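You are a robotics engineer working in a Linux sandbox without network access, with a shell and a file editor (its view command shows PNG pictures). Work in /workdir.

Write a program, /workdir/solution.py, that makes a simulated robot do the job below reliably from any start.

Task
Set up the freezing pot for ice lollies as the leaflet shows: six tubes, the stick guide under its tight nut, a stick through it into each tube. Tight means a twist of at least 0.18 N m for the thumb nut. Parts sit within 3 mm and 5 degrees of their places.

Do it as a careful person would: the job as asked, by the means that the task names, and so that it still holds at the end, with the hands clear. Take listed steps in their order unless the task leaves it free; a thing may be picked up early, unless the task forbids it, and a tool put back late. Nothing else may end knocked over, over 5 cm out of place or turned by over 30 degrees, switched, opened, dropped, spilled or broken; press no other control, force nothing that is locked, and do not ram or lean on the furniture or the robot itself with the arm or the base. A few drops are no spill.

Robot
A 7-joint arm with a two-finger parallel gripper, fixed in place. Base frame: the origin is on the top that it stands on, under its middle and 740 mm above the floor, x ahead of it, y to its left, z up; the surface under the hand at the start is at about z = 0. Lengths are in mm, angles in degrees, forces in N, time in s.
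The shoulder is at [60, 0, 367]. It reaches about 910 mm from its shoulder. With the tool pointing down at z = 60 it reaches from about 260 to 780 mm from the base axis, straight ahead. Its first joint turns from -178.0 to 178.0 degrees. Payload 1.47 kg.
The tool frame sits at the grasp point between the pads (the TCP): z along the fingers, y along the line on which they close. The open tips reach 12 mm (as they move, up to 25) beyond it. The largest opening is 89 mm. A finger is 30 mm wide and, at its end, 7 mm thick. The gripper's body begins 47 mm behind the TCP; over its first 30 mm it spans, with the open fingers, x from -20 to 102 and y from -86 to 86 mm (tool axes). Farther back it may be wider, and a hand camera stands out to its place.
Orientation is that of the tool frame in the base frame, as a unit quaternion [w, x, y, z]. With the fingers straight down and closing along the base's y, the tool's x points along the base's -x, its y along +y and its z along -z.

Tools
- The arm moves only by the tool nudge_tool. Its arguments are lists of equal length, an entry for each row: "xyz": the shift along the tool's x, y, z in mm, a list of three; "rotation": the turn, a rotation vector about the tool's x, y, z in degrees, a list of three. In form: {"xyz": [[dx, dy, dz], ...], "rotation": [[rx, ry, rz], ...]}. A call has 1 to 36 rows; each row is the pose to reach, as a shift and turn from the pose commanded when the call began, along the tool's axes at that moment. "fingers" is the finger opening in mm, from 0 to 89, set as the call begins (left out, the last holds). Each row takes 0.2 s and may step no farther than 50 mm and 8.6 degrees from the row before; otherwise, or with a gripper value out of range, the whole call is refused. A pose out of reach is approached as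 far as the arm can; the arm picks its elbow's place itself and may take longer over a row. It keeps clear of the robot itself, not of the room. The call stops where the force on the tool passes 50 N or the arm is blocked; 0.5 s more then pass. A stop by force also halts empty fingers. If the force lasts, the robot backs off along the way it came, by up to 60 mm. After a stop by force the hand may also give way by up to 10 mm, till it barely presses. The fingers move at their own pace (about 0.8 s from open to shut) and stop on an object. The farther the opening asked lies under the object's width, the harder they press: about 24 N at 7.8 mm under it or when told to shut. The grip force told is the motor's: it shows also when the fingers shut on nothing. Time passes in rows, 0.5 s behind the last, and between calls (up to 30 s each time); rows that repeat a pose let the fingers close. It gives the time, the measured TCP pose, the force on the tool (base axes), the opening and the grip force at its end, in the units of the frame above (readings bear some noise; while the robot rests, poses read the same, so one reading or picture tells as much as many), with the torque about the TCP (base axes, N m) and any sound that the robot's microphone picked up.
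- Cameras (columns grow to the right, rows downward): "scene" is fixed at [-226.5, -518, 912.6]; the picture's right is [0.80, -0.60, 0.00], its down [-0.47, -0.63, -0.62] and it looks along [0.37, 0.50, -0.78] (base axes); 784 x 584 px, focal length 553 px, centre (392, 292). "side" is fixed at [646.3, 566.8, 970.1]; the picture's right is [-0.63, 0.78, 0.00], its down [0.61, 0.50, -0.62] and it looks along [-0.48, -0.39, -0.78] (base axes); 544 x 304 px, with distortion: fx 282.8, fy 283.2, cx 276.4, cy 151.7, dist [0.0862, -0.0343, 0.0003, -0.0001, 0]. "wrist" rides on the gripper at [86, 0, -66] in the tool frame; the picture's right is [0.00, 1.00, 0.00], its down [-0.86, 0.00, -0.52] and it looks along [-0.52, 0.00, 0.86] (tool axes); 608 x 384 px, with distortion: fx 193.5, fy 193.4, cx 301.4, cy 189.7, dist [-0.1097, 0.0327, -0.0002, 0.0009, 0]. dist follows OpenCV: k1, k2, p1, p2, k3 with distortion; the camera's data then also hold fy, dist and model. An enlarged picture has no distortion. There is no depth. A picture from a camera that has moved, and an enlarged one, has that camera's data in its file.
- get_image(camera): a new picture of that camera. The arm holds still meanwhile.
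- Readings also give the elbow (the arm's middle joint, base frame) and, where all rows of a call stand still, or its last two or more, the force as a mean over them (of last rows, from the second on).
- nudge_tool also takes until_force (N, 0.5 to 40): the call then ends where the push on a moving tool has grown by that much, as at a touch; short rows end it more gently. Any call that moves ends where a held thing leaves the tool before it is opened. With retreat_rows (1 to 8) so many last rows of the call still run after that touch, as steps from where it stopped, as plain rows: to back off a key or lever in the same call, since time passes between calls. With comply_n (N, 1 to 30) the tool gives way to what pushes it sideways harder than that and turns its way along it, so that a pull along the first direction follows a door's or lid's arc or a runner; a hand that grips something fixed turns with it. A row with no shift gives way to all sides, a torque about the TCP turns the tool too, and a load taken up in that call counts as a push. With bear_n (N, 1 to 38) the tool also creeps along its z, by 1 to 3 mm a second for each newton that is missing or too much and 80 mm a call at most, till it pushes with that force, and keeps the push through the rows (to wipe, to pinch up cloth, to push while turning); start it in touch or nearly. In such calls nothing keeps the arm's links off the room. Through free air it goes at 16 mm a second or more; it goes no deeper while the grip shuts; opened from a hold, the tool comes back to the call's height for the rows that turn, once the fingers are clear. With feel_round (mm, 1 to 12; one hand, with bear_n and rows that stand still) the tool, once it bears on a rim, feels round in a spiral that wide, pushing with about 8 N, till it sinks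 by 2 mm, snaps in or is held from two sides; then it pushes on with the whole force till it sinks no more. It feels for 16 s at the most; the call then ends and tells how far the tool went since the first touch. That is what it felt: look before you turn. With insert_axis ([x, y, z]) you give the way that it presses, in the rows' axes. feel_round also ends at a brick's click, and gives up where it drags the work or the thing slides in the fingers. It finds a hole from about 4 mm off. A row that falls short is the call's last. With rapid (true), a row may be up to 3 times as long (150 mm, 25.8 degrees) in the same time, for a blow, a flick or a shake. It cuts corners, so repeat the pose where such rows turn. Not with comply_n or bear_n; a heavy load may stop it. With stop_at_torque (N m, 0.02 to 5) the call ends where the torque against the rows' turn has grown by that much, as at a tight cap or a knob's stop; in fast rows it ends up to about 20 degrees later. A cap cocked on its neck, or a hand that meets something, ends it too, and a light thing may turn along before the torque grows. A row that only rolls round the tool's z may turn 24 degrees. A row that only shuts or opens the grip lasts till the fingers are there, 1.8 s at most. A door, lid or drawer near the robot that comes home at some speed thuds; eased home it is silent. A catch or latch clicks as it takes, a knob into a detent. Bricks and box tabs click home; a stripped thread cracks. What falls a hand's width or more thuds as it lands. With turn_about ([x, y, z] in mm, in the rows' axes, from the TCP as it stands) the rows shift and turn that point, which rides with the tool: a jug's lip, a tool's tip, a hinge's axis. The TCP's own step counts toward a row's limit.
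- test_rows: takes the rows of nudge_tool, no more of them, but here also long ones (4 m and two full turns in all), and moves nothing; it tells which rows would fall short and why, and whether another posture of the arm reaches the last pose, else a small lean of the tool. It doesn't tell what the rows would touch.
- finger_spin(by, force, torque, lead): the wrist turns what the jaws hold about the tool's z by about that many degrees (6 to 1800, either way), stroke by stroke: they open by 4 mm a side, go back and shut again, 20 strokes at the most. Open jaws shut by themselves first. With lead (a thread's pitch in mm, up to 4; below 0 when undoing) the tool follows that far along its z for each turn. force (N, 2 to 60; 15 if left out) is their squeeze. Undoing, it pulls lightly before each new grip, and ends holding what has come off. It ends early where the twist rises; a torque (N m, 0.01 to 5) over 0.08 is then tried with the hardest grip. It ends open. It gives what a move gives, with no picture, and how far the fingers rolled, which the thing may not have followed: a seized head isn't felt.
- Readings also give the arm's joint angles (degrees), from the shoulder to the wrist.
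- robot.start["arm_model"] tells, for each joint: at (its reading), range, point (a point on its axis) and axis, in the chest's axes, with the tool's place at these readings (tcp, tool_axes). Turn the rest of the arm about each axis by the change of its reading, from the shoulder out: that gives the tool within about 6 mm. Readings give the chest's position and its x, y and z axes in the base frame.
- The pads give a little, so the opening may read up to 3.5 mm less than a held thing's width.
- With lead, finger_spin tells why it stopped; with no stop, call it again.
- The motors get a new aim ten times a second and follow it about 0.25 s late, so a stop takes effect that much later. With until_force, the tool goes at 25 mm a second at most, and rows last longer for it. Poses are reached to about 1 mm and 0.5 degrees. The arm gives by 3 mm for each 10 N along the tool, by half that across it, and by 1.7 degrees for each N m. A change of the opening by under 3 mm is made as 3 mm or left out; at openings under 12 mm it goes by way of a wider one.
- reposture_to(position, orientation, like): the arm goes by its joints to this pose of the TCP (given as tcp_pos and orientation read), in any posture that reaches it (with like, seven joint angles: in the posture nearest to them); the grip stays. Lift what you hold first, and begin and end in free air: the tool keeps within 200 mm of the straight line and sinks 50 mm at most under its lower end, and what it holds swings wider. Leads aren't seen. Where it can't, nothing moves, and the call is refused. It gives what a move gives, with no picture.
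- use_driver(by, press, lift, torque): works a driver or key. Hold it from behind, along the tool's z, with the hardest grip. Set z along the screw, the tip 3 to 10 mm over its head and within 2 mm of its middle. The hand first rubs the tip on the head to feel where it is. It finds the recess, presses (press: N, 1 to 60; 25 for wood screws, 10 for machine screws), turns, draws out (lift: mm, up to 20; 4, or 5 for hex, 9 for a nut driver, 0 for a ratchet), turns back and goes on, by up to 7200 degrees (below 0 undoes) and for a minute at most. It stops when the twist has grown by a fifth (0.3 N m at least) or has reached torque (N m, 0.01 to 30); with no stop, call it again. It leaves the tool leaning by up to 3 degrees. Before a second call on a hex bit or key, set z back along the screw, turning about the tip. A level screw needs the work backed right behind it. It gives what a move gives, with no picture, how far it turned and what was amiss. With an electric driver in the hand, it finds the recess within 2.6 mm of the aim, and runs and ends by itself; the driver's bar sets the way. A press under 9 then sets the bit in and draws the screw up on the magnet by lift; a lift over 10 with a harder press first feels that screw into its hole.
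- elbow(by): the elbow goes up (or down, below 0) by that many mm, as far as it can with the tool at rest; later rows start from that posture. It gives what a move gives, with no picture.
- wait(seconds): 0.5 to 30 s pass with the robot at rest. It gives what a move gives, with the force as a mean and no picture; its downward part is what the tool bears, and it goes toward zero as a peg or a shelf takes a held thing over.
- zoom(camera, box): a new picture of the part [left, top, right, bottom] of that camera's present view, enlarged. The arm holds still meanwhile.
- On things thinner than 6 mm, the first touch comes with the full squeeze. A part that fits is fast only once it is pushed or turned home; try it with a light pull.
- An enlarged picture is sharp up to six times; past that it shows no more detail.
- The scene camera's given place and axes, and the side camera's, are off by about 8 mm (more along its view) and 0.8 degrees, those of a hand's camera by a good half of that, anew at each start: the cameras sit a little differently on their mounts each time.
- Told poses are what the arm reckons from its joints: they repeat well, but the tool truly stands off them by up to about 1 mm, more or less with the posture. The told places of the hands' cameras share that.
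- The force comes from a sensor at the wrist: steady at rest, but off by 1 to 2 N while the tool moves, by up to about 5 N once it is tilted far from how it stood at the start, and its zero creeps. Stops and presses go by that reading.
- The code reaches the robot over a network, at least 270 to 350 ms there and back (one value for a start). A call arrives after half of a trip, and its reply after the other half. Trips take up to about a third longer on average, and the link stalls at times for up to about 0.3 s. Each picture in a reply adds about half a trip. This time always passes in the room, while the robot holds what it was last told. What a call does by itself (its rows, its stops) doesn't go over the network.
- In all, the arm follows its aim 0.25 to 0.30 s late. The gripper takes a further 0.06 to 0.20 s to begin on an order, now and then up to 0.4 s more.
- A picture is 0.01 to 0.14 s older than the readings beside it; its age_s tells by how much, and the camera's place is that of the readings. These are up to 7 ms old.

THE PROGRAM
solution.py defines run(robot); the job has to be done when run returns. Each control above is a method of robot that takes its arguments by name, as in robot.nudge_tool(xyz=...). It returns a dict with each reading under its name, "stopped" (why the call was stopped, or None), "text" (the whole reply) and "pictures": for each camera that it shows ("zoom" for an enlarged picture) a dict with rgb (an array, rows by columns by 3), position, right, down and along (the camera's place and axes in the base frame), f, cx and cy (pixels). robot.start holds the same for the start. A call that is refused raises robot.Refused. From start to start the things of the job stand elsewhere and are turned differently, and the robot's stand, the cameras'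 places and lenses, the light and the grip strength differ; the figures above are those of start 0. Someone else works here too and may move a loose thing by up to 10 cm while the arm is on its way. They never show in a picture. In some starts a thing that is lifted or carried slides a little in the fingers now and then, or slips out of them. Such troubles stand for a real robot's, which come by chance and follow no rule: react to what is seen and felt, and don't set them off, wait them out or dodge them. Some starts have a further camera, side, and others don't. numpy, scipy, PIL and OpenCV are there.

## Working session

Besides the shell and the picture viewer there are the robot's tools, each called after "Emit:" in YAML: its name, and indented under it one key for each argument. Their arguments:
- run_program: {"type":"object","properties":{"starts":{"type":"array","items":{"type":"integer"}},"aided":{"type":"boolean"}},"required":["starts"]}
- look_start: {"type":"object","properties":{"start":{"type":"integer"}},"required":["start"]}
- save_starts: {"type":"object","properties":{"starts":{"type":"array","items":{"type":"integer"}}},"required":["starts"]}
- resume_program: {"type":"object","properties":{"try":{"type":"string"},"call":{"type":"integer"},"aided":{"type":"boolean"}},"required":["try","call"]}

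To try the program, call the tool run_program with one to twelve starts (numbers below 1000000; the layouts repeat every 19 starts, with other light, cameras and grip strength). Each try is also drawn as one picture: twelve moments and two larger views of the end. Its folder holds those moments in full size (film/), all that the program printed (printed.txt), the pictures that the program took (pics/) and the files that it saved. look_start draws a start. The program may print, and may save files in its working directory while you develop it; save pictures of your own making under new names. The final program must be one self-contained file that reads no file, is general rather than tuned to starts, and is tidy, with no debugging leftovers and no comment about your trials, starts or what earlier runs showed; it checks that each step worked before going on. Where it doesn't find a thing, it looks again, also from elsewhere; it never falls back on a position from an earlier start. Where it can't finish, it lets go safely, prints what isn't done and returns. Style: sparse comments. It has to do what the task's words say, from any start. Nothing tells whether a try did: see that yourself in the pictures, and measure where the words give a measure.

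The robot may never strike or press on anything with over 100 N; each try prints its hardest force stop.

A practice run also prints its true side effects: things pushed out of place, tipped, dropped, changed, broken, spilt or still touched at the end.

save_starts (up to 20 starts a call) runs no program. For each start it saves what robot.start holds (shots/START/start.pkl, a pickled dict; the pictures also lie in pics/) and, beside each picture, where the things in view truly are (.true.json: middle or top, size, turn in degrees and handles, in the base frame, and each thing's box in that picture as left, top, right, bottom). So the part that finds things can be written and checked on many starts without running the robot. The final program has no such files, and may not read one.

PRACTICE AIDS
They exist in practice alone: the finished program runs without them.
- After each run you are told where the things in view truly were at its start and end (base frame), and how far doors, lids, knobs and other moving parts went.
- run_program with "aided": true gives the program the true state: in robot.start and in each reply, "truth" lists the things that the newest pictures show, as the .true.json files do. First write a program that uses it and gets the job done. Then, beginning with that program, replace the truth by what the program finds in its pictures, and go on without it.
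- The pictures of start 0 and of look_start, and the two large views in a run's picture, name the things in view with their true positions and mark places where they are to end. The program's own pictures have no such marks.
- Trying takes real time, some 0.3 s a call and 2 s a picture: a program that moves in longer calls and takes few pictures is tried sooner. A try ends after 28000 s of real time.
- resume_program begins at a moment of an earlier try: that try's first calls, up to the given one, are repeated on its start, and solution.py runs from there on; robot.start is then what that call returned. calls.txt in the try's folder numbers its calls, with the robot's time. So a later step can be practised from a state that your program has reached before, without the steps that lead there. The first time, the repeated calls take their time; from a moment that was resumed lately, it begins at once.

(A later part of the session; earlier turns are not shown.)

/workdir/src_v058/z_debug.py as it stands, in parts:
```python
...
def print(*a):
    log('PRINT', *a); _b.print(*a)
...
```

Emit:
run_program:
  starts: [220,221,222,223,224,225,226,227,228,229]

```text
start 220: the program ran to its end; ended at 906 s after 424 calls; force stops 0; side effects: none; picture: runs/062_start220/film.png
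truly, at the start (base frame, mm): freezing pot middle [373.0, -18.0, 56.0], turned -134.0 degrees; lolly tube middle [677.0, -41.0, 38.0], turned 140.0 degrees; lolly tube middle [373.0, 346.0, 38.0], turned 9.0 degrees; lolly tube middle [536.0, 337.0, 38.0], turned 31.0 degrees; lolly tube middle [550.0, -16.0, 38.0], turned -48.0 degrees; lolly tube middle [528.0, 409.0, 38.0], turned -140.0 degrees; lolly tube middle [461.0, 128.0, 38.0], turned 141.0 degrees; stick guide middle [268.0, -235.0, 6.0], turned -134.0 degrees; bamboo stick middle [123.0, -248.0, 68.0], turned -141.0 degrees; bamboo stick middle [88.0, -276.0, 68.0], turned -141.0 degrees; bamboo stick middle [151.0, -283.0, 68.0], turned -141.0 degrees; bamboo stick middle [117.0, -311.0, 68.0], turned -141.0 degrees; bamboo stick middle [179.0, -318.0, 68.0], turned -141.0 degrees; bamboo stick middle [145.0, -346.0, 68.0], turned -141.0 degrees; thumb nut middle [352.0, 225.0, 7.0], turned -174.0 degrees; leaflet middle [486.0, -314.0, 133.0], turned -129.0 degrees
truly, at the end (base frame, mm): freezing pot middle [372.0, -18.0, 56.0], turned -134.0 degrees; lolly tube middle [357.0, 35.0, 46.0], turned 97.0 degrees; lolly tube middle [389.0, -73.0, 46.0], turned -74.0 degrees; lolly tube middle [412.0, 22.0, 46.0], turned 18.0 degrees; lolly tube middle [334.0, -59.0, 46.0], turned -29.0 degrees; lolly tube middle [427.0, -32.0, 46.0], turned 179.0 degrees; lolly tube middle [318.0, -5.0, 46.0], turned 128.0 degrees; stick guide middle [372.0, -19.0, 91.0], turned -134.0 degrees; bamboo stick middle [318.0, -5.0, 72.0], turned -79.0 degrees; bamboo stick middle [387.0, -73.0, 72.0], turned -84.0 degrees; bamboo stick middle [332.0, -59.0, 72.0], turned -94.0 degrees; bamboo stick middle [411.0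, 21.0, 72.0], turned -65.0 degrees; bamboo stick middle [356.0, 35.0, 72.0], turned -74.0 degrees; bamboo stick middle [426.0, -33.0, 72.0], turned -75.0 degrees; thumb nut middle [372.0, -18.0, 104.0], turned 114.0 degrees; leaflet middle [486.0, -314.0, 133.0], turned -129.0 degrees
Trouble: the fingers missed the nut
Done.

start 221: the program ran to its end; ended at 956 s after 450 calls; force stops 0; side effects: none; picture: runs/062_start221/film.png
truly, at the start (base frame, mm): freezing pot middle [422.0, 37.0, 56.0], turned -92.0 degrees; lolly tube middle [401.0, 398.0, 38.0], turned -168.0 degrees; lolly tube middle [394.0, 171.0, 38.0], turned 142.0 degrees; lolly tube middle [461.0, 219.0, 38.0], turned -145.0 degrees; lolly tube middle [228.0, 43.0, 38.0], turned -28.0 degrees; lolly tube middle [208.0, 194.0, 38.0], turned -27.0 degrees; lolly tube middle [136.0, 438.0, 38.0], turned -29.0 degrees; stick guide middle [337.0, -191.0, 6.0], turned 135.0 degrees; bamboo stick middle [204.0, -320.0, 68.0], turned -113.0 degrees; bamboo stick middle [187.0, -361.0, 68.0], turned -113.0 degrees; bamboo stick middle [246.0, -338.0, 68.0], turned -113.0 degrees; bamboo stick middle [229.0, -378.0, 68.0], turned -113.0 degrees; bamboo stick middle [287.0, -355.0, 68.0], turned -113.0 degrees; bamboo stick middle [270.0, -396.0, 68.0], turned -113.0 degrees; thumb nut middle [13.0, 290.0, 7.0], turned 162.0 degrees; tube block middle [280.0, 360.0, 16.0], turned -90.0 degrees
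truly, at the end (base frame, mm): freezing pot middle [422.0, 37.0, 56.0], turned -93.0 degrees; lolly tube middle [470.0, 7.0, 46.0], turned 147.0 degrees; lolly tube middle [373.0, 11.0, 46.0], turned 128.0 degrees; lolly tube middle [375.0, 67.0, 46.0], turned -169.0 degrees; lolly tube middle [420.0, -19.0, 46.0], turned -73.0 degrees; lolly tube middle [424.0, 93.0, 46.0], turned -31.0 degrees; lolly tube middle [472.0, 63.0, 46.0], turned -103.0 degrees; stick guide middle [422.0, 37.0, 91.0], turned 147.0 degrees; bamboo stick middle [420.0, -19.0, 72.0], turned -64.0 degrees; bamboo stick middle [471.0, 62.0, 72.0], turned -37.0 degrees; bamboo stick middle [372.0, 11.0, 72.0], turned -44.0 degrees; bamboo stick middle [424.0, 93.0, 72.0], turned -43.0 degrees; bamboo stick middle [374.0, 67.0, 72.0], turned -57.0 degrees; bamboo stick middle [469.0, 7.0, 72.0], turned -43.0 degrees; thumb nut middle [422.0, 37.0, 104.0], turned 106.0 degrees; leaflet middle [666.0, 85.0, 133.0], turned -89.0 degrees
Trouble: the nut does not go into its place
Done.

start 222: the program ran to its end; ended at 1597 s after 792 calls; force stops 0; side effects: none; picture: runs/062_start222/film.png
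truly, at the start (base frame, mm): freezing pot middle [319.0, 189.0, 56.0], turned 167.0 degrees; lolly tube middle [393.0, 555.0, 38.0], turned -163.0 degrees; lolly tube middle [142.0, 482.0, 38.0], turned -113.0 degrees; lolly tube middle [84.0, 606.0, 38.0], turned 153.0 degrees; lolly tube middle [419.0, 408.0, 38.0], turned -29.0 degrees; lolly tube middle [287.0, 404.0, 38.0], turned 52.0 degrees; lolly tube middle [156.0, 342.0, 38.0], turned 37.0 degrees; stick guide middle [465.0, -43.0, 6.0], turned -116.0 degrees; bamboo stick middle [203.0, -116.0, 68.0], turned -80.0 degrees; bamboo stick middle [210.0, -160.0, 68.0], turned -80.0 degrees; bamboo stick middle [247.0, -109.0, 68.0], turned -80.0 degrees; bamboo stick middle [254.0, -152.0, 68.0], turned -80.0 degrees; bamboo stick middle [291.0, -101.0, 68.0], turned -80.0 degrees; bamboo stick middle [299.0, -144.0, 68.0], turned -80.0 degrees; thumb nut middle [378.0, 630.0, 7.0], turned -144.0 degrees; tube block middle [280.0, 560.0, 16.0], turned -90.0 degrees
truly, at the end (base frame, mm): freezing pot middle [318.0, 189.0, 56.0], turned 167.0 degrees; lolly tube middle [302.0, 244.0, 46.0], turned -148.0 degrees; lolly tube middle [356.0, 230.0, 46.0], turned 144.0 degrees; lolly tube middle [372.0, 176.0, 46.0], turned 97.0 degrees; lolly tube middle [334.0, 136.0, 46.0], turned -2.0 degrees; lolly tube middle [280.0, 149.0, 46.0], turned 23.0 degrees; lolly tube middle [264.0, 203.0, 46.0], turned -27.0 degrees; stick guide middle [318.0, 190.0, 91.0], turned -74.0 degrees; bamboo stick middle [333.0, 136.0, 72.0], turned -24.0 degrees; bamboo stick middle [357.0, 229.0, 72.0], turned -5.0 degrees; bamboo stick middle [264.0, 203.0, 72.0], turned -13.0 degrees; bamboo stick middle [372.0, 176.0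, 72.0], turned -32.0 degrees; bamboo stick middle [279.0, 149.0, 72.0], turned 7.0 degrees; bamboo stick middle [302.0, 243.0, 72.0], turned -12.0 degrees; thumb nut middle [318.0, 189.0, 104.0], turned -164.0 degrees; leaflet middle [581.0, 310.0, 133.0], turned -93.0 degrees
Trouble: the held thing left the tool; the commanded pose is now the measured one
Trouble: a move did not arrive (stopped in row 7: the held thing left the tool; the commanded pose is now the measured one)
Trouble: a move did not arrive (stopped in row 6: the held thing left the tool; the commanded pose is now the measured one)
Trouble: the open end of a lying tube cannot be made out
Trouble: the fingers missed the fallen tube
Trouble: a move did not arrive (stopped in row 5: the held thing left the tool; the commanded pose is now the measured one)
Done.

start 223: the program ran to its end; ended at 862 s after 414 calls; force stops 0; side effects: none; picture: runs/062_start223/film.png
truly, at the start (base frame, mm): freezing pot middle [260.0, 80.0, 56.0], turned 142.0 degrees; lolly tube middle [372.0, 355.0, 38.0], turned 8.0 degrees; lolly tube middle [710.0, 330.0, 38.0], turned 157.0 degrees; lolly tube middle [525.0, 95.0, 38.0], turned 168.0 degrees; lolly tube middle [470.0, 115.0, 38.0], turned -153.0 degrees; lolly tube middle [427.0, 21.0, 38.0], turned -180.0 degrees; lolly tube middle [290.0, -101.0, 38.0], turned 83.0 degrees; stick guide middle [210.0, -208.0, 6.0], turned -123.0 degrees; bamboo stick middle [47.0, -328.0, 68.0], turned -121.0 degrees; bamboo stick middle [24.0, -366.0, 68.0], turned -121.0 degrees; bamboo stick middle [85.0, -352.0, 68.0], turned -121.0 degrees; bamboo stick middle [62.0, -389.0, 68.0], turned -121.0 degrees; bamboo stick middle [124.0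, -375.0, 68.0], turned -121.0 degrees; bamboo stick middle [101.0, -413.0, 68.0], turned -121.0 degrees; thumb nut middle [394.0, -85.0, 7.0], turned 157.0 degrees; leaflet middle [484.0, -291.0, 133.0], turned -129.0 degrees
truly, at the end (base frame, mm): freezing pot middle [261.0, 80.0, 56.0], turned 142.0 degrees; lolly tube middle [305.0, 46.0, 46.0], turned -41.0 degrees; lolly tube middle [312.0, 101.0, 46.0], turned 151.0 degrees; lolly tube middle [267.0, 135.0, 46.0], turned -158.0 degrees; lolly tube middle [254.0, 24.0, 46.0], turned -42.0 degrees; lolly tube middle [209.0, 59.0, 46.0], turned -116.0 degrees; lolly tube middle [217.0, 114.0, 46.0], turned 86.0 degrees; stick guide middle [261.0, 80.0, 91.0], turned -38.0 degrees; bamboo stick middle [209.0, 58.0, 72.0], turned -10.0 degrees; bamboo stick middle [268.0, 135.0, 72.0], turned 4.0 degrees; bamboo stick middle [217.0, 114.0, 72.0], turned -121.0 degrees; bamboo stick middle [304.0, 45.0, 72.0], turned -32.0 degrees; bamboo stick middle [254.0, 23.0, 72.0], turned -140.0 degrees; bamboo stick middle [312.0, 100.0, 72.0], turned -21.0 degrees; thumb nut middle [261.0, 80.0, 104.0], turned 177.0 degrees; tube block middle [559.0, 233.0, 16.0], turned -135.0 degrees
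Done.

start 224: the program ran to its end; ended at 825 s after 400 calls; force stops 0; side effects: none; picture: runs/062_start224/film.png
truly, at the start (base frame, mm): freezing pot middle [269.0, 185.0, 56.0], turned -86.0 degrees; lolly tube middle [305.0, 407.0, 38.0], turned 40.0 degrees; lolly tube middle [206.0, 374.0, 38.0], turned 174.0 degrees; lolly tube middle [260.0, 323.0, 38.0], turned -11.0 degrees; lolly tube middle [114.0, 443.0, 38.0], turned 115.0 degrees; lolly tube middle [412.0, 434.0, 38.0], turned 116.0 degrees; lolly tube middle [103.0, 637.0, 38.0], turned 145.0 degrees; stick guide middle [189.0, -33.0, 6.0], turned -88.0 degrees; bamboo stick middle [203.0, -201.0, 68.0], turned -63.0 degrees; bamboo stick middle [223.0, -240.0, 68.0], turned -63.0 degrees; bamboo stick middle [243.0, -180.0, 68.0], turned -63.0 degrees; bamboo stick middle [263.0, -219.0, 68.0], turned -63.0 degrees; bamboo stick middle [283.0, -160.0, 68.0], turned -63.0 degrees; bamboo stick middle [303.0, -199.0, 68.0], turned -63.0 degrees; thumb nut middle [133.0, 360.0, 7.0], turned 65.0 degrees; leaflet middle [587.0, 298.0, 133.0], turned -94.0 degrees
truly, at the end (base frame, mm): freezing pot middle [269.0, 185.0, 56.0], turned -86.0 degrees; lolly tube middle [219.0, 209.0, 46.0], turned -13.0 degrees; lolly tube middle [273.0, 129.0, 46.0], turned 166.0 degrees; lolly tube middle [224.0, 154.0, 46.0], turned -32.0 degrees; lolly tube middle [266.0, 240.0, 46.0], turned 95.0 degrees; lolly tube middle [320.0, 160.0, 46.0], turned 67.0 degrees; lolly tube middle [316.0, 215.0, 46.0], turned 105.0 degrees; stick guide middle [269.0, 185.0, 91.0], turned -26.0 degrees; bamboo stick middle [319.0, 160.0, 72.0], turned 8.0 degrees; bamboo stick middle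 [315.0, 215.0, 72.0], turned 28.0 degrees; bamboo stick middle [272.0, 129.0, 72.0], turned 2.0 degrees; bamboo stick middle [265.0, 240.0, 72.0], turned 22.0 degrees; bamboo stick middle [222.0, 153.0, 72.0], turned 7.0 degrees; bamboo stick middle [219.0, 209.0, 72.0], turned 22.0 degrees; thumb nut middle [269.0, 185.0, 104.0], turned 21.0 degrees; leaflet middle [587.0, 298.0, 133.0], turned -94.0 degrees
Done.

start 225: the program ran to its end; ended at 996 s after 496 calls; force stops 0; side effects: none; picture: runs/062_start225/film.png
truly, at the start (base frame, mm): freezing pot middle [482.0, -74.0, 56.0], turned -142.0 degrees; lolly tube middle [578.0, 417.0, 38.0], turned -49.0 degrees; lolly tube middle [414.0, 159.0, 38.0], turned -171.0 degrees; lolly tube middle [762.0, 73.0, 38.0], turned -51.0 degrees; lolly tube middle [353.0, 8.0, 38.0], turned -21.0 degrees; lolly tube middle [758.0, 202.0, 38.0], turned -15.0 degrees; lolly tube middle [577.0, 164.0, 38.0], turned -61.0 degrees; stick guide middle [309.0, -219.0, 6.0], turned -125.0 degrees; bamboo stick middle [86.0, -170.0, 68.0], turned -157.0 degrees; bamboo stick middle [45.0, -187.0, 68.0], turned -157.0 degrees; bamboo stick middle [103.0, -211.0, 68.0], turned -157.0 degrees; bamboo stick middle [62.0, -228.0, 68.0], turned -157.0 degrees; bamboo stick middle [120.0, -253.0, 68.0], turned -157.0 degrees; bamboo stick middle [80.0, -270.0, 68.0], turned -157.0 degrees; thumb nut middle [302.0, 166.0, 7.0], turned 24.0 degrees; leaflet middle [587.0, -310.0, 133.0], turned -130.0 degrees
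truly, at the end (base frame, mm): freezing pot middle [482.0, -74.0, 56.0], turned -142.0 degrees; lolly tube middle [534.0, -94.0, 46.0], turned -101.0 degrees; lolly tube middle [438.0, -107.0, 46.0], turned 176.0 degrees; lolly tube middle [489.0, -129.0, 46.0], turned -99.0 degrees; lolly tube middle [430.0, -52.0, 46.0], turned -27.0 degrees; lolly tube middle [527.0, -40.0, 46.0], turned 6.0 degrees; lolly tube middle [475.0, -19.0, 46.0], turned -123.0 degrees; stick guide middle [482.0, -73.0, 91.0], turned -143.0 degrees; bamboo stick middle [534.0, -95.0, 72.0], turned -87.0 degrees; bamboo stick middle [525.0, -39.0, 72.0], turned -81.0 degrees; bamboo stick middle [429.0, -51.0, 72.0], turned -87.0 degrees; bamboo stick middle [474.0, -18.0, 72.0], turned -81.0 degrees; bamboo stick middle [436.0, -107.0, 72.0], turned -97.0 degrees; bamboo stick middle [488.0, -129.0, 72.0], turned -106.0 degrees; thumb nut middle [482.0, -74.0, 104.0], turned -23.0 degrees; leaflet middle [587.0, -310.0, 133.0], turned -130.0 degrees
Trouble: there is no clear way
Trouble: the fingers missed the stick
Done.

start 226: the program ran to its end; ended at 844 s after 400 calls; force stops 0; side effects: none; picture: runs/062_start226/film.png
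truly, at the start (base frame, mm): freezing pot middle [318.0, 133.0, 56.0], turned -65.0 degrees; lolly tube middle [353.0, 340.0, 38.0], turned 153.0 degrees; lolly tube middle [461.0, 305.0, 38.0], turned -92.0 degrees; lolly tube middle [237.0, 313.0, 38.0], turned 86.0 degrees; lolly tube middle [383.0, 398.0, 38.0], turned 14.0 degrees; lolly tube middle [115.0, 429.0, 38.0], turned -106.0 degrees; lolly tube middle [107.0, 478.0, 38.0], turned 82.0 degrees; stick guide middle [348.0, -100.0, 6.0], turned -11.0 degrees; bamboo stick middle [265.0, -263.0, 68.0], turned -124.0 degrees; bamboo stick middle [240.0, -299.0, 68.0], turned -124.0 degrees; bamboo stick middle [302.0, -288.0, 68.0], turned -124.0 degrees; bamboo stick middle [278.0, -325.0, 68.0], turned -124.0 degrees; bamboo stick middle [340.0, -314.0, 68.0], turned -124.0 degrees; bamboo stick middle [315.0, -350.0, 68.0], turned -124.0 degrees; thumb nut middle [172.0, -41.0, 7.0], turned -37.0 degrees; tube block middle [280.0, 460.0, 16.0], turned -90.0 degrees
truly, at the end (base frame, mm): freezing pot middle [318.0, 134.0, 56.0], turned -65.0 degrees; lolly tube middle [263.0, 139.0, 46.0], turned 132.0 degrees; lolly tube middle [342.0, 83.0, 46.0], turned -81.0 degrees; lolly tube middle [286.0, 89.0, 46.0], turned 51.0 degrees; lolly tube middle [295.0, 185.0, 46.0], turned 49.0 degrees; lolly tube middle [374.0, 129.0, 46.0], turned -159.0 degrees; lolly tube middle [351.0, 180.0, 46.0], turned 29.0 degrees; stick guide middle [318.0, 134.0, 91.0], turned -5.0 degrees; bamboo stick middle [286.0, 88.0, 72.0], turned -47.0 degrees; bamboo stick middle [342.0, 83.0, 72.0], turned -64.0 degrees; bamboo stick middle [263.0, 139.0, 72.0], turned -47.0 degrees; bamboo stick middle [373.0, 128.0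, 72.0], turned -47.0 degrees; bamboo stick middle [294.0, 185.0, 72.0], turned -56.0 degrees; bamboo stick middle [350.0, 179.0, 72.0], turned -47.0 degrees; thumb nut middle [318.0, 134.0, 104.0], turned -3.0 degrees; leaflet middle [624.0, 219.0, 133.0], turned -82.0 degrees
Done.

start 227: the program ran to its end; ended at 839 s after 389 calls; force stops 0; side effects: none; picture: runs/062_start227/film.png
truly, at the start (base frame, mm): freezing pot middle [402.0, 38.0, 56.0], turned -63.0 degrees; lolly tube middle [546.0, 280.0, 38.0], turned -6.0 degrees; lolly tube middle [617.0, -36.0, 38.0], turned 100.0 degrees; lolly tube middle [384.0, 250.0, 38.0], turned -149.0 degrees; lolly tube middle [563.0, 112.0, 38.0], turned 106.0 degrees; lolly tube middle [536.0, -121.0, 38.0], turned 2.0 degrees; lolly tube middle [460.0, 325.0, 38.0], turned 46.0 degrees; stick guide middle [352.0, -246.0, 6.0], turned 155.0 degrees; bamboo stick middle [192.0, -263.0, 68.0], turned -150.0 degrees; bamboo stick middle [154.0, -285.0, 68.0], turned -150.0 degrees; bamboo stick middle [215.0, -301.0, 68.0], turned -150.0 degrees; bamboo stick middle [177.0, -324.0, 68.0], turned -150.0 degrees; bamboo stick middle [238.0, -340.0, 68.0], turned -150.0 degrees; bamboo stick middle [200.0, -362.0, 68.0], turned -150.0 degrees; thumb nut middle [499.0, -75.0, 7.0], turned -49.0 degrees; leaflet middle [713.0, -223.0, 133.0], turned -139.0 degrees
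truly, at the end (base frame, mm): freezing pot middle [402.0, 38.0, 56.0], turned -63.0 degrees; lolly tube middle [433.0, 86.0, 46.0], turned -13.0 degrees; lolly tube middle [427.0, -11.0, 46.0], turned 74.0 degrees; lolly tube middle [377.0, 88.0, 46.0], turned 148.0 degrees; lolly tube middle [345.0, 41.0, 46.0], turned 106.0 degrees; lolly tube middle [372.0, -9.0, 46.0], turned 39.0 degrees; lolly tube middle [457.0, 36.0, 46.0], turned 14.0 degrees; stick guide middle [402.0, 38.0, 91.0], turned 177.0 degrees; bamboo stick middle [345.0, 42.0, 72.0], turned -83.0 degrees; bamboo stick middle [376.0, 88.0, 72.0], turned -73.0 degrees; bamboo stick middle [371.0, -8.0, 72.0], turned -103.0 degrees; bamboo stick middle [431.0, 85.0, 72.0], turned -73.0 degrees; bamboo stick middle [427.0, -11.0, 72.0], turned -103.0 degrees; bamboo stick middle [458.0, 35.0, 72.0], turned -73.0 degrees; thumb nut middle [402.0, 38.0, 104.0], turned -27.0 degrees; tube block middle [665.0, 269.0, 16.0], turned -135.0 degrees
Done.

start 228: the program ran to its end; ended at 1049 s after 525 calls; force stops 0; side effects: none; picture: runs/062_start228/film.png
truly, at the start (base frame, mm): freezing pot middle [393.0, 31.0, 56.0], turned 169.0 degrees; lolly tube middle [499.0, 285.0, 38.0], turned -112.0 degrees; lolly tube middle [215.0, 125.0, 38.0], turned 127.0 degrees; lolly tube middle [168.0, 536.0, 38.0], turned 52.0 degrees; lolly tube middle [292.0, 226.0, 38.0], turned -58.0 degrees; lolly tube middle [104.0, 332.0, 13.0], turned 80.0 degrees; lolly tube middle [347.0, 198.0, 38.0], turned 94.0 degrees; stick guide middle [424.0, -226.0, 6.0], turned 90.0 degrees; bamboo stick middle [211.0, -402.0, 68.0], turned -96.0 degrees; bamboo stick middle [207.0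, -446.0, 68.0], turned -96.0 degrees; bamboo stick middle [256.0, -407.0, 68.0], turned -96.0 degrees; bamboo stick middle [252.0, -450.0, 68.0], turned -96.0 degrees; bamboo stick middle [301.0, -411.0, 68.0], turned -96.0 degrees; bamboo stick middle [297.0, -455.0, 68.0], turned -96.0 degrees; thumb nut middle [180.0, -27.0, 7.0], turned -96.0 degrees; leaflet middle [642.0, 126.0, 133.0], turned -90.0 degrees
truly, at the end (base frame, mm): freezing pot middle [389.0, 31.0, 56.0], turned 169.0 degrees; lolly tube middle [407.0, -22.0, 46.0], turned 156.0 degrees; lolly tube middle [351.0, -11.0, 46.0], turned 132.0 degrees; lolly tube middle [426.0, 73.0, 46.0], turned -1.0 degrees; lolly tube middle [370.0, 83.0, 46.0], turned -41.0 degrees; lolly tube middle [444.0, 21.0, 46.0], turned 50.0 degrees; lolly tube middle [334.0, 41.0, 46.0], turned 77.0 degrees; stick guide middle [389.0, 31.0, 91.0], turned 109.0 degrees; bamboo stick middle [370.0, 84.0, 72.0], turned -6.0 degrees; bamboo stick middle [443.0, 19.0, 72.0], turned -13.0 degrees; bamboo stick middle [333.0, 41.0, 72.0], turned -36.0 degrees; bamboo stick middle [425.0, 72.0, 72.0], turned -36.0 degrees; bamboo stick middle [351.0, -11.0, 72.0], turned -160.0 degrees; bamboo stick middle [406.0, -22.0, 72.0], turned -54.0 degrees; thumb nut middle [389.0, 31.0, 104.0], turned -75.0 degrees; leaflet middle [642.0, 126.0, 133.0], turned -90.0 degrees
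Trouble: a move did not arrive (stopped in row 2: the held thing left the tool; the commanded pose is now the measured one)
Trouble: the held thing left the tool; the commanded pose is now the measured one
Done.

start 229: the program ran to its end; ended at 946 s after 442 calls; force stops 0; side effects: none; picture: runs/062_start229/film.png
truly, at the start (base frame, mm): freezing pot middle [569.0, -61.0, 56.0], turned 34.0 degrees; lolly tube middle [462.0, -281.0, 38.0], turned -55.0 degrees; lolly tube middle [588.0, -251.0, 38.0], turned 42.0 degrees; lolly tube middle [670.0, -355.0, 38.0], turned 167.0 degrees; lolly tube middle [777.0, -46.0, 38.0], turned 4.0 degrees; lolly tube middle [527.0, -228.0, 38.0], turned 85.0 degrees; lolly tube middle [681.0, -162.0, 38.0], turned 156.0 degrees; stick guide middle [388.0, 27.0, 6.0], turned 130.0 degrees; bamboo stick middle [345.0, 321.0, 68.0], turned 166.0 degrees; bamboo stick middle [303.0, 332.0, 68.0], turned 166.0 degrees; bamboo stick middle [335.0, 277.0, 68.0], turned 166.0 degrees; bamboo stick middle [292.0, 288.0, 68.0], turned 166.0 degrees; bamboo stick middle [324.0, 234.0, 68.0], turned 166.0 degrees; bamboo stick middle [281.0, 244.0, 68.0], turned 166.0 degrees; thumb nut middle [451.0, -156.0, 7.0], turned -172.0 degrees; leaflet middle [245.0, -328.0, 133.0], turned 141.0 degrees
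truly, at the end (base frame, mm): freezing pot middle [569.0, -61.0, 56.0], turned 34.0 degrees; lolly tube middle [616.0, -30.0, 46.0], turned -33.0 degrees; lolly tube middle [565.0, -5.0, 46.0], turned 15.0 degrees; lolly tube middle [620.0, -86.0, 46.0], turned -170.0 degrees; lolly tube middle [573.0, -117.0, 46.0], turned 47.0 degrees; lolly tube middle [524.0, -92.0, 46.0], turned 98.0 degrees; lolly tube middle [520.0, -36.0, 46.0], turned 159.0 degrees; stick guide middle [570.0, -61.0, 91.0], turned 94.0 degrees; bamboo stick middle [573.0, -117.0, 72.0], turned 109.0 degrees; bamboo stick middle [619.0, -85.0, 72.0], turned 109.0 degrees; bamboo stick middle [523.0, -93.0, 72.0], turned 120.0 degrees; bamboo stick middle [615.0, -29.0, 72.0], turned 107.0 degrees; bamboo stick middle [518.0, -37.0, 72.0], turned 121.0 degrees; bamboo stick middle [565.0, -6.0, 72.0], turned 120.0 degrees; thumb nut middle [569.0, -61.0, 104.0], turned -90.0 degrees; leaflet middle [245.0, -328.0, 133.0], turned 141.0 degrees
Trouble: the nut does not go into its place
Done.
```

```bash
cd /workdir && for s in 220 221 222 223 224 225 226 227 228 229; do echo "== $s"; grep -n "tighten_nut" runs/062_start$s/log.txt | grep -o " T[-0-9.]*" | tr -d 'T' | sort -g | sed -n '1p;$p' | tr '\n' ' '; echo; done; for s in 220 221 229; do echo "=========== $s"; grep -n -B14 -A3 "PRINT Trouble" runs/062_start$s/log.txt | cut -c1-230; done
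```

```text
== 220

== 221

== 222

== 223

== 224

== 225

== 226

== 227

== 228

== 229

=========== 220
=========== 221
=========== 229grep: runs/062_start220/log.txt: No such file or directory
grep: runs/062_start221/log.txt: No such file or directory
grep: runs/062_start222/log.txt: No such file or directory
grep: runs/062_start223/log.txt: No such file or directory
grep: runs/062_start224/log.txt: No such file or directory
grep: runs/062_start225/log.txt: No such file or directory
grep: runs/062_start226/log.txt: No such file or directory
grep: runs/062_start227/log.txt: No such file or directory
grep: runs/062_start228/log.txt: No such file or directory
grep: runs/062_start229/log.txt: No such file or directory
grep: runs/062_start220/log.txt: No such file or directory
grep: runs/062_start221/log.txt: No such file or directory
grep: runs/062_start229/log.txt: No such file or directory
```

```bash
cd /workdir && for s in 225; do echo "=========== $s"; grep -n -B14 -A12 "PRINT Trouble" runs/062_start$s/log.txt | cut -c1-230; done
```

```text
=========== 225grep: runs/062_start225/log.txt: No such file or directory
```

View /workdir/runs/062_start222/film.png

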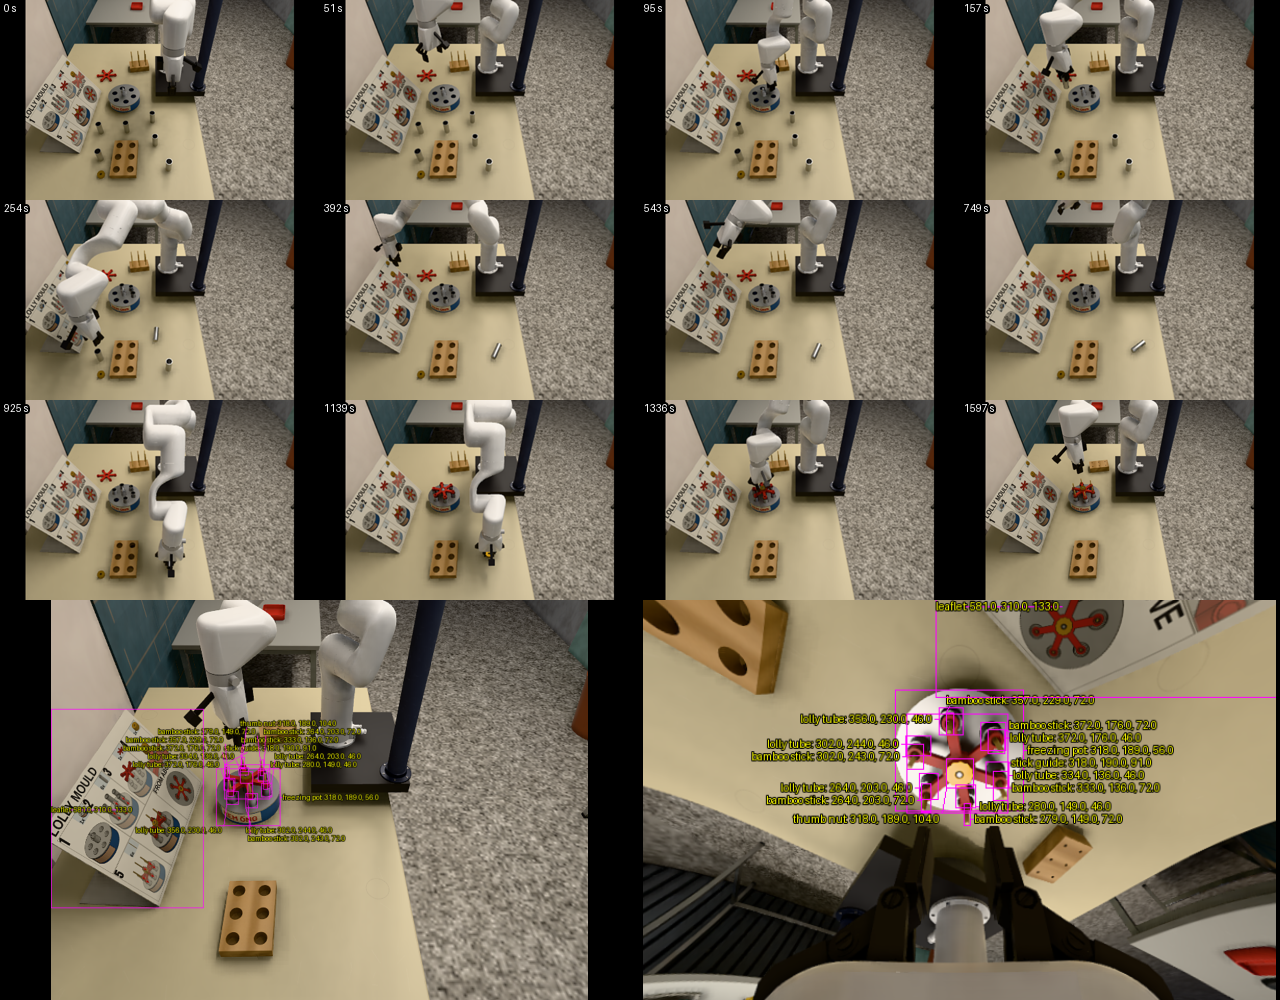

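```bash
cd /workdir && ls runs/062_start221 && head -5 runs/062_start221/calls.txt | cut -c1-300; sed -n 1520,1650p solution.py
```

```text
calls.txt
film
film.png
pics
printed.txt
solution.py
1 0.9 s nudge_tool
2 1.9 s nudge_tool
3 3.0 s nudge_tool
4 6.8 s reposture_to
5 7.2 s get_image
                    self.raise_up(thing)
                    self.put_down()
            if self.hold:
                return
            if not thing:
                break
        self.phantoms += self.all_of(kind, 'fallen ' + kind)
        raise Trouble(f'no {kind} was found that the hand can get at')

    def insert(self, kind, entry):
        """Takes a part and lowers it past the entry height to its seat in the pot; gives the hole."""
        self.take(kind)
        arm, hold, seat = self.arm, self.hold, SEAT[kind]

        def choose():
            way = self.way_in(hold)
            if not way:
                raise Trouble(f'the {kind} cannot be brought to its place')
            return way

        def gap():
            return (arm.at[:3] + frame(arm.at) @ hold.foot)[2] - seat

        for _ in range(3):
            hole, yaw = choose()
            for _ in range(2):
                self.look_at_pot(yaw)
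                hole, yaw = choose()
                if abs(wrap(yaw - arm.at[3])) < 15:
                    break
            xy = self.place_of(hole)
            self.travel(hold.tool_pose(xy, CARRY_Z, yaw))
            above = hold.tool_pose(xy, entry + 20, yaw)
            arm.move(above, 10)
            goal = hold.tool_pose(xy, seat - 5, yaw) + arm.corrected(above) - above
            touched = arm.feel(goal, 3.5, 1.5 if entry - seat < 30 else 4)
            if gap() > min(10, (entry - seat) / 5):
                arm.search()
            if touched and gap() < min(20, (entry - seat) / 2):
                self.let_go()
                return hole
            arm.lift(CARRY_Z - seat - gap())
        raise Trouble(f'the {kind} does not go into its place')

    def fit_tube(self):
        hole = self.insert('tube', SEAT['tube'] + HEIGHT['tube'])
        self.look_at_pot(self.arm.at[3])
        if hole not in self.tubes:
            raise Trouble('a tube is not in its hole')

    def fit_guide(self):
        self.insert('guide', STUD_TOP)
        self.look_at_pot(self.arm.at[3])
        if not self.guide_on:
            raise Trouble('the guide is not on the post')

    def fit_nut(self):
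        self.insert('nut', STUD_TOP)
        self.nut_on, self.tight = True, False
        self.look_at_pot(self.arm.at[3])
        if not self.nut_on:
            raise Trouble('the nut is not on the stud')

    def fit_stick(self):
        hole = self.insert('stick', STUD_TOP)
        self.look_at_pot(self.arm.at[3])
        if hole not in self.sticks:
            raise Trouble('a stick is not in its tube')

    def turn(self, angle, step, **options):
        """Turns the hand clockwise, going down with the thread; tells whether the torque stopped it."""
        arm, count = self.arm, int(abs(angle) / step) + 1
        change = np.array([0, 0, -PITCH * max(angle, 0) / 360, -angle, 0, 0])
        stopped = arm.rows([arm.aim + change * (i + 1) / count for i in range(count)], **options)
        if stopped and 'torque' not in stopped:
            raise Trouble(stopped)
        return bool(stopped)

    def turning_range(self):
        """The yaw at which a stroke on the nut begins, and how far it may go."""
        boxes, azimuth = self.boxes(), polar(self.pot.xy)[0]
        for stroke, middle in product((160, 100, 40), (0, 20, -20, 40, -40, 60, -60, 90, -90, 120, -120)):
            yaws = azimuth + middle + np.arange(stroke / 2, -stroke / 2 - 21, -20)
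            if all(merit(pose(self.pot.xy, NUT_GRIP_Z, yaw), 46, boxes, 50, TIGHT_FOLD) is not None for yaw in yaws):
                return yaws[0], stroke
        raise Trouble('there is no room to turn the nut')

    def wring(self, zero):
        """Turns on in small steps until the twist is enough; gives the most that it came to."""
        twists = [0]
        while len(twists) < 16 and max(twists) < TIGHT:
            self.turn(1.4, 1.5)
            twists.append(self.arm.reply['wrist_torque'][2] - zero)
        return max(twists)

    def nut_is_down(self):
        """Feels the height of the nut with the shut fingers."""
        arm, level = self.arm, STUD_TOP + fingertips(0)
        arm.grip(0)
        arm.move(pose(self.pot.xy, level + 14, arm.aim[3]), 10)
        arm.feel(pose(self.pot.xy, level - 4, arm.aim[3]), 3, 2)
        height = arm.at[2] - level
        arm.lift(50)
        return height < 2.5

    def tighten_nut(self):
        arm = self.arm
        first, stroke = self.turning_range()
        self.travel(pose(self.pot.xy, NUT_GRIP_Z + 50, first))
        arm.grip(46)
        if arm.feel(pose(self.pot.xy, NUT_GRIP_Z, first), 6, 5):
            raise Trouble('the fingers met something on the way to the nut')
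        twists = []
        for _ in range(3400 // stroke):
            zero = arm.reply['wrist_torque'][2]
            arm.grip(0)
            if abs(arm.width - GRIPS['nut'][1]) > 2.5:
                raise Trouble('the fingers missed the nut')
            twists.append(self.wring(zero) if self.turn(stroke, 8, stop_at_torque=.12) else 0)
            arm.grip(46)
            # A weak grip may slide round before the full twist is reached.
            tight = twists[-1] >= TIGHT or sum(twist > TIGHT_ENOUGH for twist in twists) > 2
            if tight:
                break
            arm.move(pose(self.pot.xy, NUT_GRIP_Z, arm.aim[3]))
            self.turn(-((first - arm.aim[3]) % 360), 20)
        arm.lift(40)
        self.tight = tight and self.nut_is_down()
        self.look_at_pot(arm.at[3])
        if not self.tight:
            raise Trouble('the nut does not tighten')
```

```bash
cd /workdir && sed -n 195,290p runs/062_start221/calls.txt | cut -c1-220; cat build.sh; ls *.sh; ls src
```

```text
195 410.9 s nudge_tool
196 428.4 s nudge_tool
197 429.9 s nudge_tool
198 431.7 s nudge_tool
199 434.2 s reposture_to
200 436.2 s reposture_to
201 438.9 s nudge_tool
202 441.9 s nudge_tool
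203 443.4 s nudge_tool
204 445.4 s nudge_tool
205 447.0 s nudge_tool
206 448.9 s reposture_to
207 451.2 s reposture_to
208 451.5 s get_image
209 453.2 s reposture_to
210 454.7 s reposture_to
211 455.1 s get_image
212 456.8 s reposture_to
213 458.4 s reposture_to
214 458.7 s get_image
215 461.7 s reposture_to
216 462.0 s get_image
217 464.5 s reposture_to
218 466.0 s reposture_to
219 466.3 s get_image
220 468.2 s reposture_to
221 470.5 s reposture_to
222 470.8 s get_image
223 472.5 s reposture_to
224 474.0 s reposture_to
225 474.4 s get_image
226 477.4 s reposture_to
227 477.7 s get_image
228 485.4 s reposture_to
229 487.1 s reposture_to
230 487.4 s zoom
231 491.7 s nudge_tool
232 494.2 s reposture_to
233 495.5 s reposture_to
234 495.8 s zoom
235 497.1 s nudge_tool
236 499.4 s nudge_tool
237 501.6 s nudge_tool
238 503.2 s nudge_tool
239 505.5 s nudge_tool
240 506.9 s reposture_to
241 508.8 s reposture_to
242 509.1 s zoom
243 511.5 s reposture_to
244 512.8 s nudge_tool
245 517.2 s nudge_tool
246 522.9 s nudge_tool
247 524.3 s nudge_tool
248 526.4 s nudge_tool
249 527.7 s reposture_to
250 528.0 s zoom
251 531.6 s reposture_to
252 532.7 s nudge_tool
253 535.5 s nudge_tool
254 537.2 s nudge_tool
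255 542.6 s nudge_tool
256 544.0 s nudge_tool
257 545.1 s nudge_tool
258 547.7 s nudge_tool
259 549.2 s nudge_tool
260 554.2 s nudge_tool
261 555.7 s nudge_tool
262 556.7 s nudge_tool
263 559.4 s nudge_tool
264 561.3 s nudge_tool
265 566.4 s nudge_tool
266 567.8 s nudge_tool
267 568.9 s nudge_tool
268 571.6 s nudge_tool
269 573.0 s nudge_tool
270 578.5 s nudge_tool
271 579.9 s nudge_tool
272 581.0 s nudge_tool
273 583.6 s nudge_tool
274 585.1 s nudge_tool
275 590.1 s nudge_tool
276 591.6 s nudge_tool
277 592.6 s nudge_tool
278 595.3 s nudge_tool
279 597.2 s nudge_tool
280 602.3 s nudge_tool
281 603.8 s nudge_tool
282 604.8 s nudge_tool
283 607.5 s nudge_tool
284 608.9 s nudge_tool
285 614.4 s nudge_tool
286 615.9 s nudge_tool
287 616.9 s nudge_tool
288 619.5 s nudge_tool
289 621.0 s nudge_tool
290 626.1 s nudge_tool
#!/bin/bash
cd /workdir; if [ "$1" = final ]; then cat src/[a-y]_*.py | grep -v '^ *log(' > solution.py; else cat src/*.py > solution.py; fi; python -m pyflakes solution.py 2>/dev/null; python -m py_compile solution.py; wc -l solution.py
build.sh
lg.sh
rec.sh
sm.sh
stage.sh
stage2.sh
a_geo.py
b_view.py
c_fit.py
d_arm.py
d_plan.py
e_job.py
f_steps.py
z_debug.py
```

```bash
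cd /workdir && sed -n 165,207p runs/062_start221/calls.txt | tr '\n' ';'; echo; ls runs/062_start221/pics | tr '\n' ' ' | cut -c1-2500; echo; grep -n "TIGHT\b\|TIGHT_ENOUGH" solution.py | head -3; grep -l "nut does not go" runs/*/printed.txt; echo; grep -l "no clear way" runs/*/printed.txt; echo; grep -l "missed the nut" runs/*/printed.txt; echo;  grep -l "missed the stick" runs/*/printed.txt; cat src/z_debug.py
```

```text
165 324.9 s reposture_to;166 325.2 s zoom;167 326.7 s nudge_tool;168 329.0 s nudge_tool;169 330.6 s nudge_tool;170 332.3 s nudge_tool;171 333.7 s nudge_tool;172 335.4 s nudge_tool;173 337.4 s nudge_tool;174 339.8 s nudge_tool;175 341.1 s reposture_to;176 343.2 s reposture_to;177 345.1 s reposture_to;178 345.4 s zoom;179 347.9 s reposture_to;180 349.2 s nudge_tool;181 353.4 s nudge_tool;182 370.8 s nudge_tool;183 372.2 s nudge_tool;184 373.7 s reposture_to;185 374.0 s zoom;186 376.4 s reposture_to;187 377.8 s nudge_tool;188 382.2 s nudge_tool;189 399.6 s nudge_tool;190 401.1 s nudge_tool;191 402.5 s reposture_to;192 402.9 s zoom;193 405.3 s reposture_to;194 406.5 s nudge_tool;195 410.9 s nudge_tool;196 428.4 s nudge_tool;197 429.9 s nudge_tool;198 431.7 s nudge_tool;199 434.2 s reposture_to;200 436.2 s reposture_to;201 438.9 s nudge_tool;202 441.9 s nudge_tool;203 443.4 s nudge_tool;204 445.4 s nudge_tool;205 447.0 s nudge_tool;206 448.9 s reposture_to;207 451.2 s reposture_to;
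000_scene.json 000_scene.png 000_side.json 000_side.png 000_wrist.json 000_wrist.png 006_wrist.json 006_wrist.png 009_wrist.json 009_wrist.png 013_wrist.json 013_wrist.png 015_wrist.json 015_wrist.png 019_wrist.json 019_wrist.png 023_wrist.json 023_wrist.png 026_wrist.json 026_wrist.png 029_wrist.json 029_wrist.png 033_zoom.json 033_zoom.png 035_zoom.json 035_zoom.png 038_zoom.json 038_zoom.png 040_zoom.json 040_zoom.png 043_zoom.json 043_zoom.png 046_zoom.json 046_zoom.png 050_zoom.json 050_zoom.png 059_zoom.json 059_zoom.png 068_zoom.json 068_zoom.png 071_zoom.json 071_zoom.png 081_zoom.json 081_zoom.png 089_zoom.json 089_zoom.png 092_zoom.json 092_zoom.png 101_zoom.json 101_zoom.png 110_zoom.json 110_zoom.png 113_zoom.json 113_zoom.png 123_zoom.json 123_zoom.png 132_zoom.json 132_zoom.png 135_zoom.json 135_zoom.png 144_zoom.json 144_zoom.png 153_zoom.json 153_zoom.png 156_zoom.json 156_zoom.png 166_zoom.json 166_zoom.png 174_zoom.json 174_zoom.png 178_zoom.json 178_zoom.png 187_zoom.json 187_zoom.png 195_zoom.json 195_zoom.png 200_zoom.json 200_zoom.png 213_zoom.json 213_zoom.png 222_zoom.json 222_zoom.png 230_zoom.json 230_zoom.png 248_wrist.json 248_wrist.png 251_wrist.json 251_wrist.png 254_wrist.json 254_wrist.png 256_wrist.json 256_wrist.png 259_wrist.json 259_wrist.png 262_wrist.json 262_wrist.png 265_wrist.json 265_wrist.png 268_wrist.json 268_wrist.png 271_zoom.json 271_zoom.png 275_zoom.json 275_zoom.png 284_zoom.json 284_zoom.png 292_zoom.json 292_zoom.png 378_zoom.json 378_zoom.png 381_zoom.json 381_zoom.png 391_zoom.json 391_zoom.png 398_zoom.json 398_zoom.png 401_zoom.json 401_zoom.png 412_zoom.json 412_zoom.png 419_zoom.json 419_zoom.png 422_zoom.json 422_zoom.png 431_zoom.json 431_zoom.png 439_zoom.json 439_zoom.png 442_zoom.json 442_zoom.png 452_zoom.json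 452_zoom.png 460_zoom.json 460_zoom.png 463_zoom.json 463_zoom.png 472_zoom.json 472_zoom.png 479_zoom.json 479_zoom.png 483_zoom.json 483_zoom.png 493_zoom.json 493_zoom.png 500_zoom.json 500_zoom.png 

29:TIGHT, TIGHT_ENOUGH = .27, .22  # N m
1610:        while len(twists) < 16 and max(twists) < TIGHT:
1641:            tight = twists[-1] >= TIGHT or sum(twist > TIGHT_ENOUGH for twist in twists) > 2
runs/016_start72/printed.txt
runs/062_start221/printed.txt
runs/062_start229/printed.txt

runs/028_start95/printed.txt
runs/031_start149/printed.txt
runs/044_start172/printed.txt
runs/062_start225/printed.txt

runs/016_start72/printed.txt
runs/016_start76/printed.txt
runs/021_start100/printed.txt
runs/026_start95/printed.txt
runs/027_start95/printed.txt
runs/027_start99/printed.txt
runs/028_start104/printed.txt
runs/028_start99/printed.txt
runs/062_start220/printed.txt

runs/062_start225/printed.txt


import pickle as _pickle, builtins as _b, traceback as _tb
_log = open('log.txt', 'a')
def log(*a):
    _b.print(*a, file=_log, flush=True)
def print(*a):
    log('PRINT', *a); _b.print(*a)
np.set_printoptions(suppress=True, precision=2, linewidth=200)
class Spy:
    def __init__(s, robot):
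        s.robot, s.start, s.Refused, s.pics, s.n, s.truth, s.last = robot, robot.start, robot.Refused, [], 0, {}, robot.start
        s.seen(robot.start)
    def seen(s, r):
        for t in r.get('truth', []): s.truth.setdefault((t['name'], tuple(t['centre'])), t)
    def __getattr__(s, name):
        def call(**kw):
            s.n += 1
            who = '<'.join(f.name for f in _tb.extract_stack()[-2:-7:-1] if f.name not in ('rows', 'run', '_run', '<module>'))
            r = getattr(s.robot, name)(**kw)
            if name in ('get_image', 'zoom'):
                s.seen(r)
                s.pics.append(dict(tag=who, call=s.n, pic=list(r['pictures'].values())[0], truth=r.get('truth'), tcp=s.last['tcp_pos'], ori=s.last['orientation'], w=s.last['opening']))
                near = [(t['name'][-5:], [int(c) for c in t['centre']], int(t['yaw']), int(t['tilt'])) for t in r.get('truth', []) if np.hypot(*(np.array(t['centre'][:2]) - s.last['tcp_pos'][:2])) < (90 if 'look_at<' in who + '<' else 30) or (t['name'] == 'freezing pot' and 'pot' in who)]
                log(f'#{s.n} pic{len(s.pics) - 1} {who} {near if name == "zoom" else ""}'.replace(', ', ','))
            elif 'tcp_pos' in r:
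                s.last = r
                q = Arm.pose_of(r['tcp_pos'], Rotation.from_quat(np.roll(r['orientation'], -1)).as_matrix())
                extra = [(k, str(r[k])[:90]) for k in r if k not in ('time_s', 'tcp_pos', 'orientation', 'contact_force', 'wrist_torque', 'opening', 'gripper_force', 'joint angles', 'elbow', 'chest position', 'chest axes', 'text', 'stopped', 'pictures', 'truth', 'mean force') and not k.startswith(('joints allow', 'stopped'))]
                log(f"#{s.n} {r['time_s']:.0f}s {who} {q.round(1).tolist()} F{r['contact_force']} T{r['wrist_torque'][2]} w{r['opening']} {np.round(r['joint angles']).astype(int).tolist()} {(r['stopped'] or '')[:60]} {extra or ''}".replace(', ', ','))
            return r
        return call
_run = run
def run(robot):
    spy = Spy(robot)
    try:
        _run(spy)
    except Exception:
        log(_tb.format_exc()); print('CRASH', _tb.format_exc()[-200:])
    finally:
        _pickle.dump(dict(log=spy.pics, truth=list(spy.truth.values())), open('data.pkl', 'wb'))
```

```bash
cd /workdir && python - <<'E'
from PIL import Image
d='runs/062_start221/pics/'
ims=[Image.open(d+f'{n}_zoom.png') for n in (200,213,222,230,275,284)]
print([i.size for i in ims])
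W=Image.new('RGB',(1500,900))
for k,i in enumerate(ims):
    i=i.copy(); i.thumbnail((500,450)); W.paste(i,(k%3*500,k//3*450))
W.save('m221.png')
E
```

```text
[(608, 384), (608, 384), (608, 384), (608, 384), (608, 384), (608, 384)]
```

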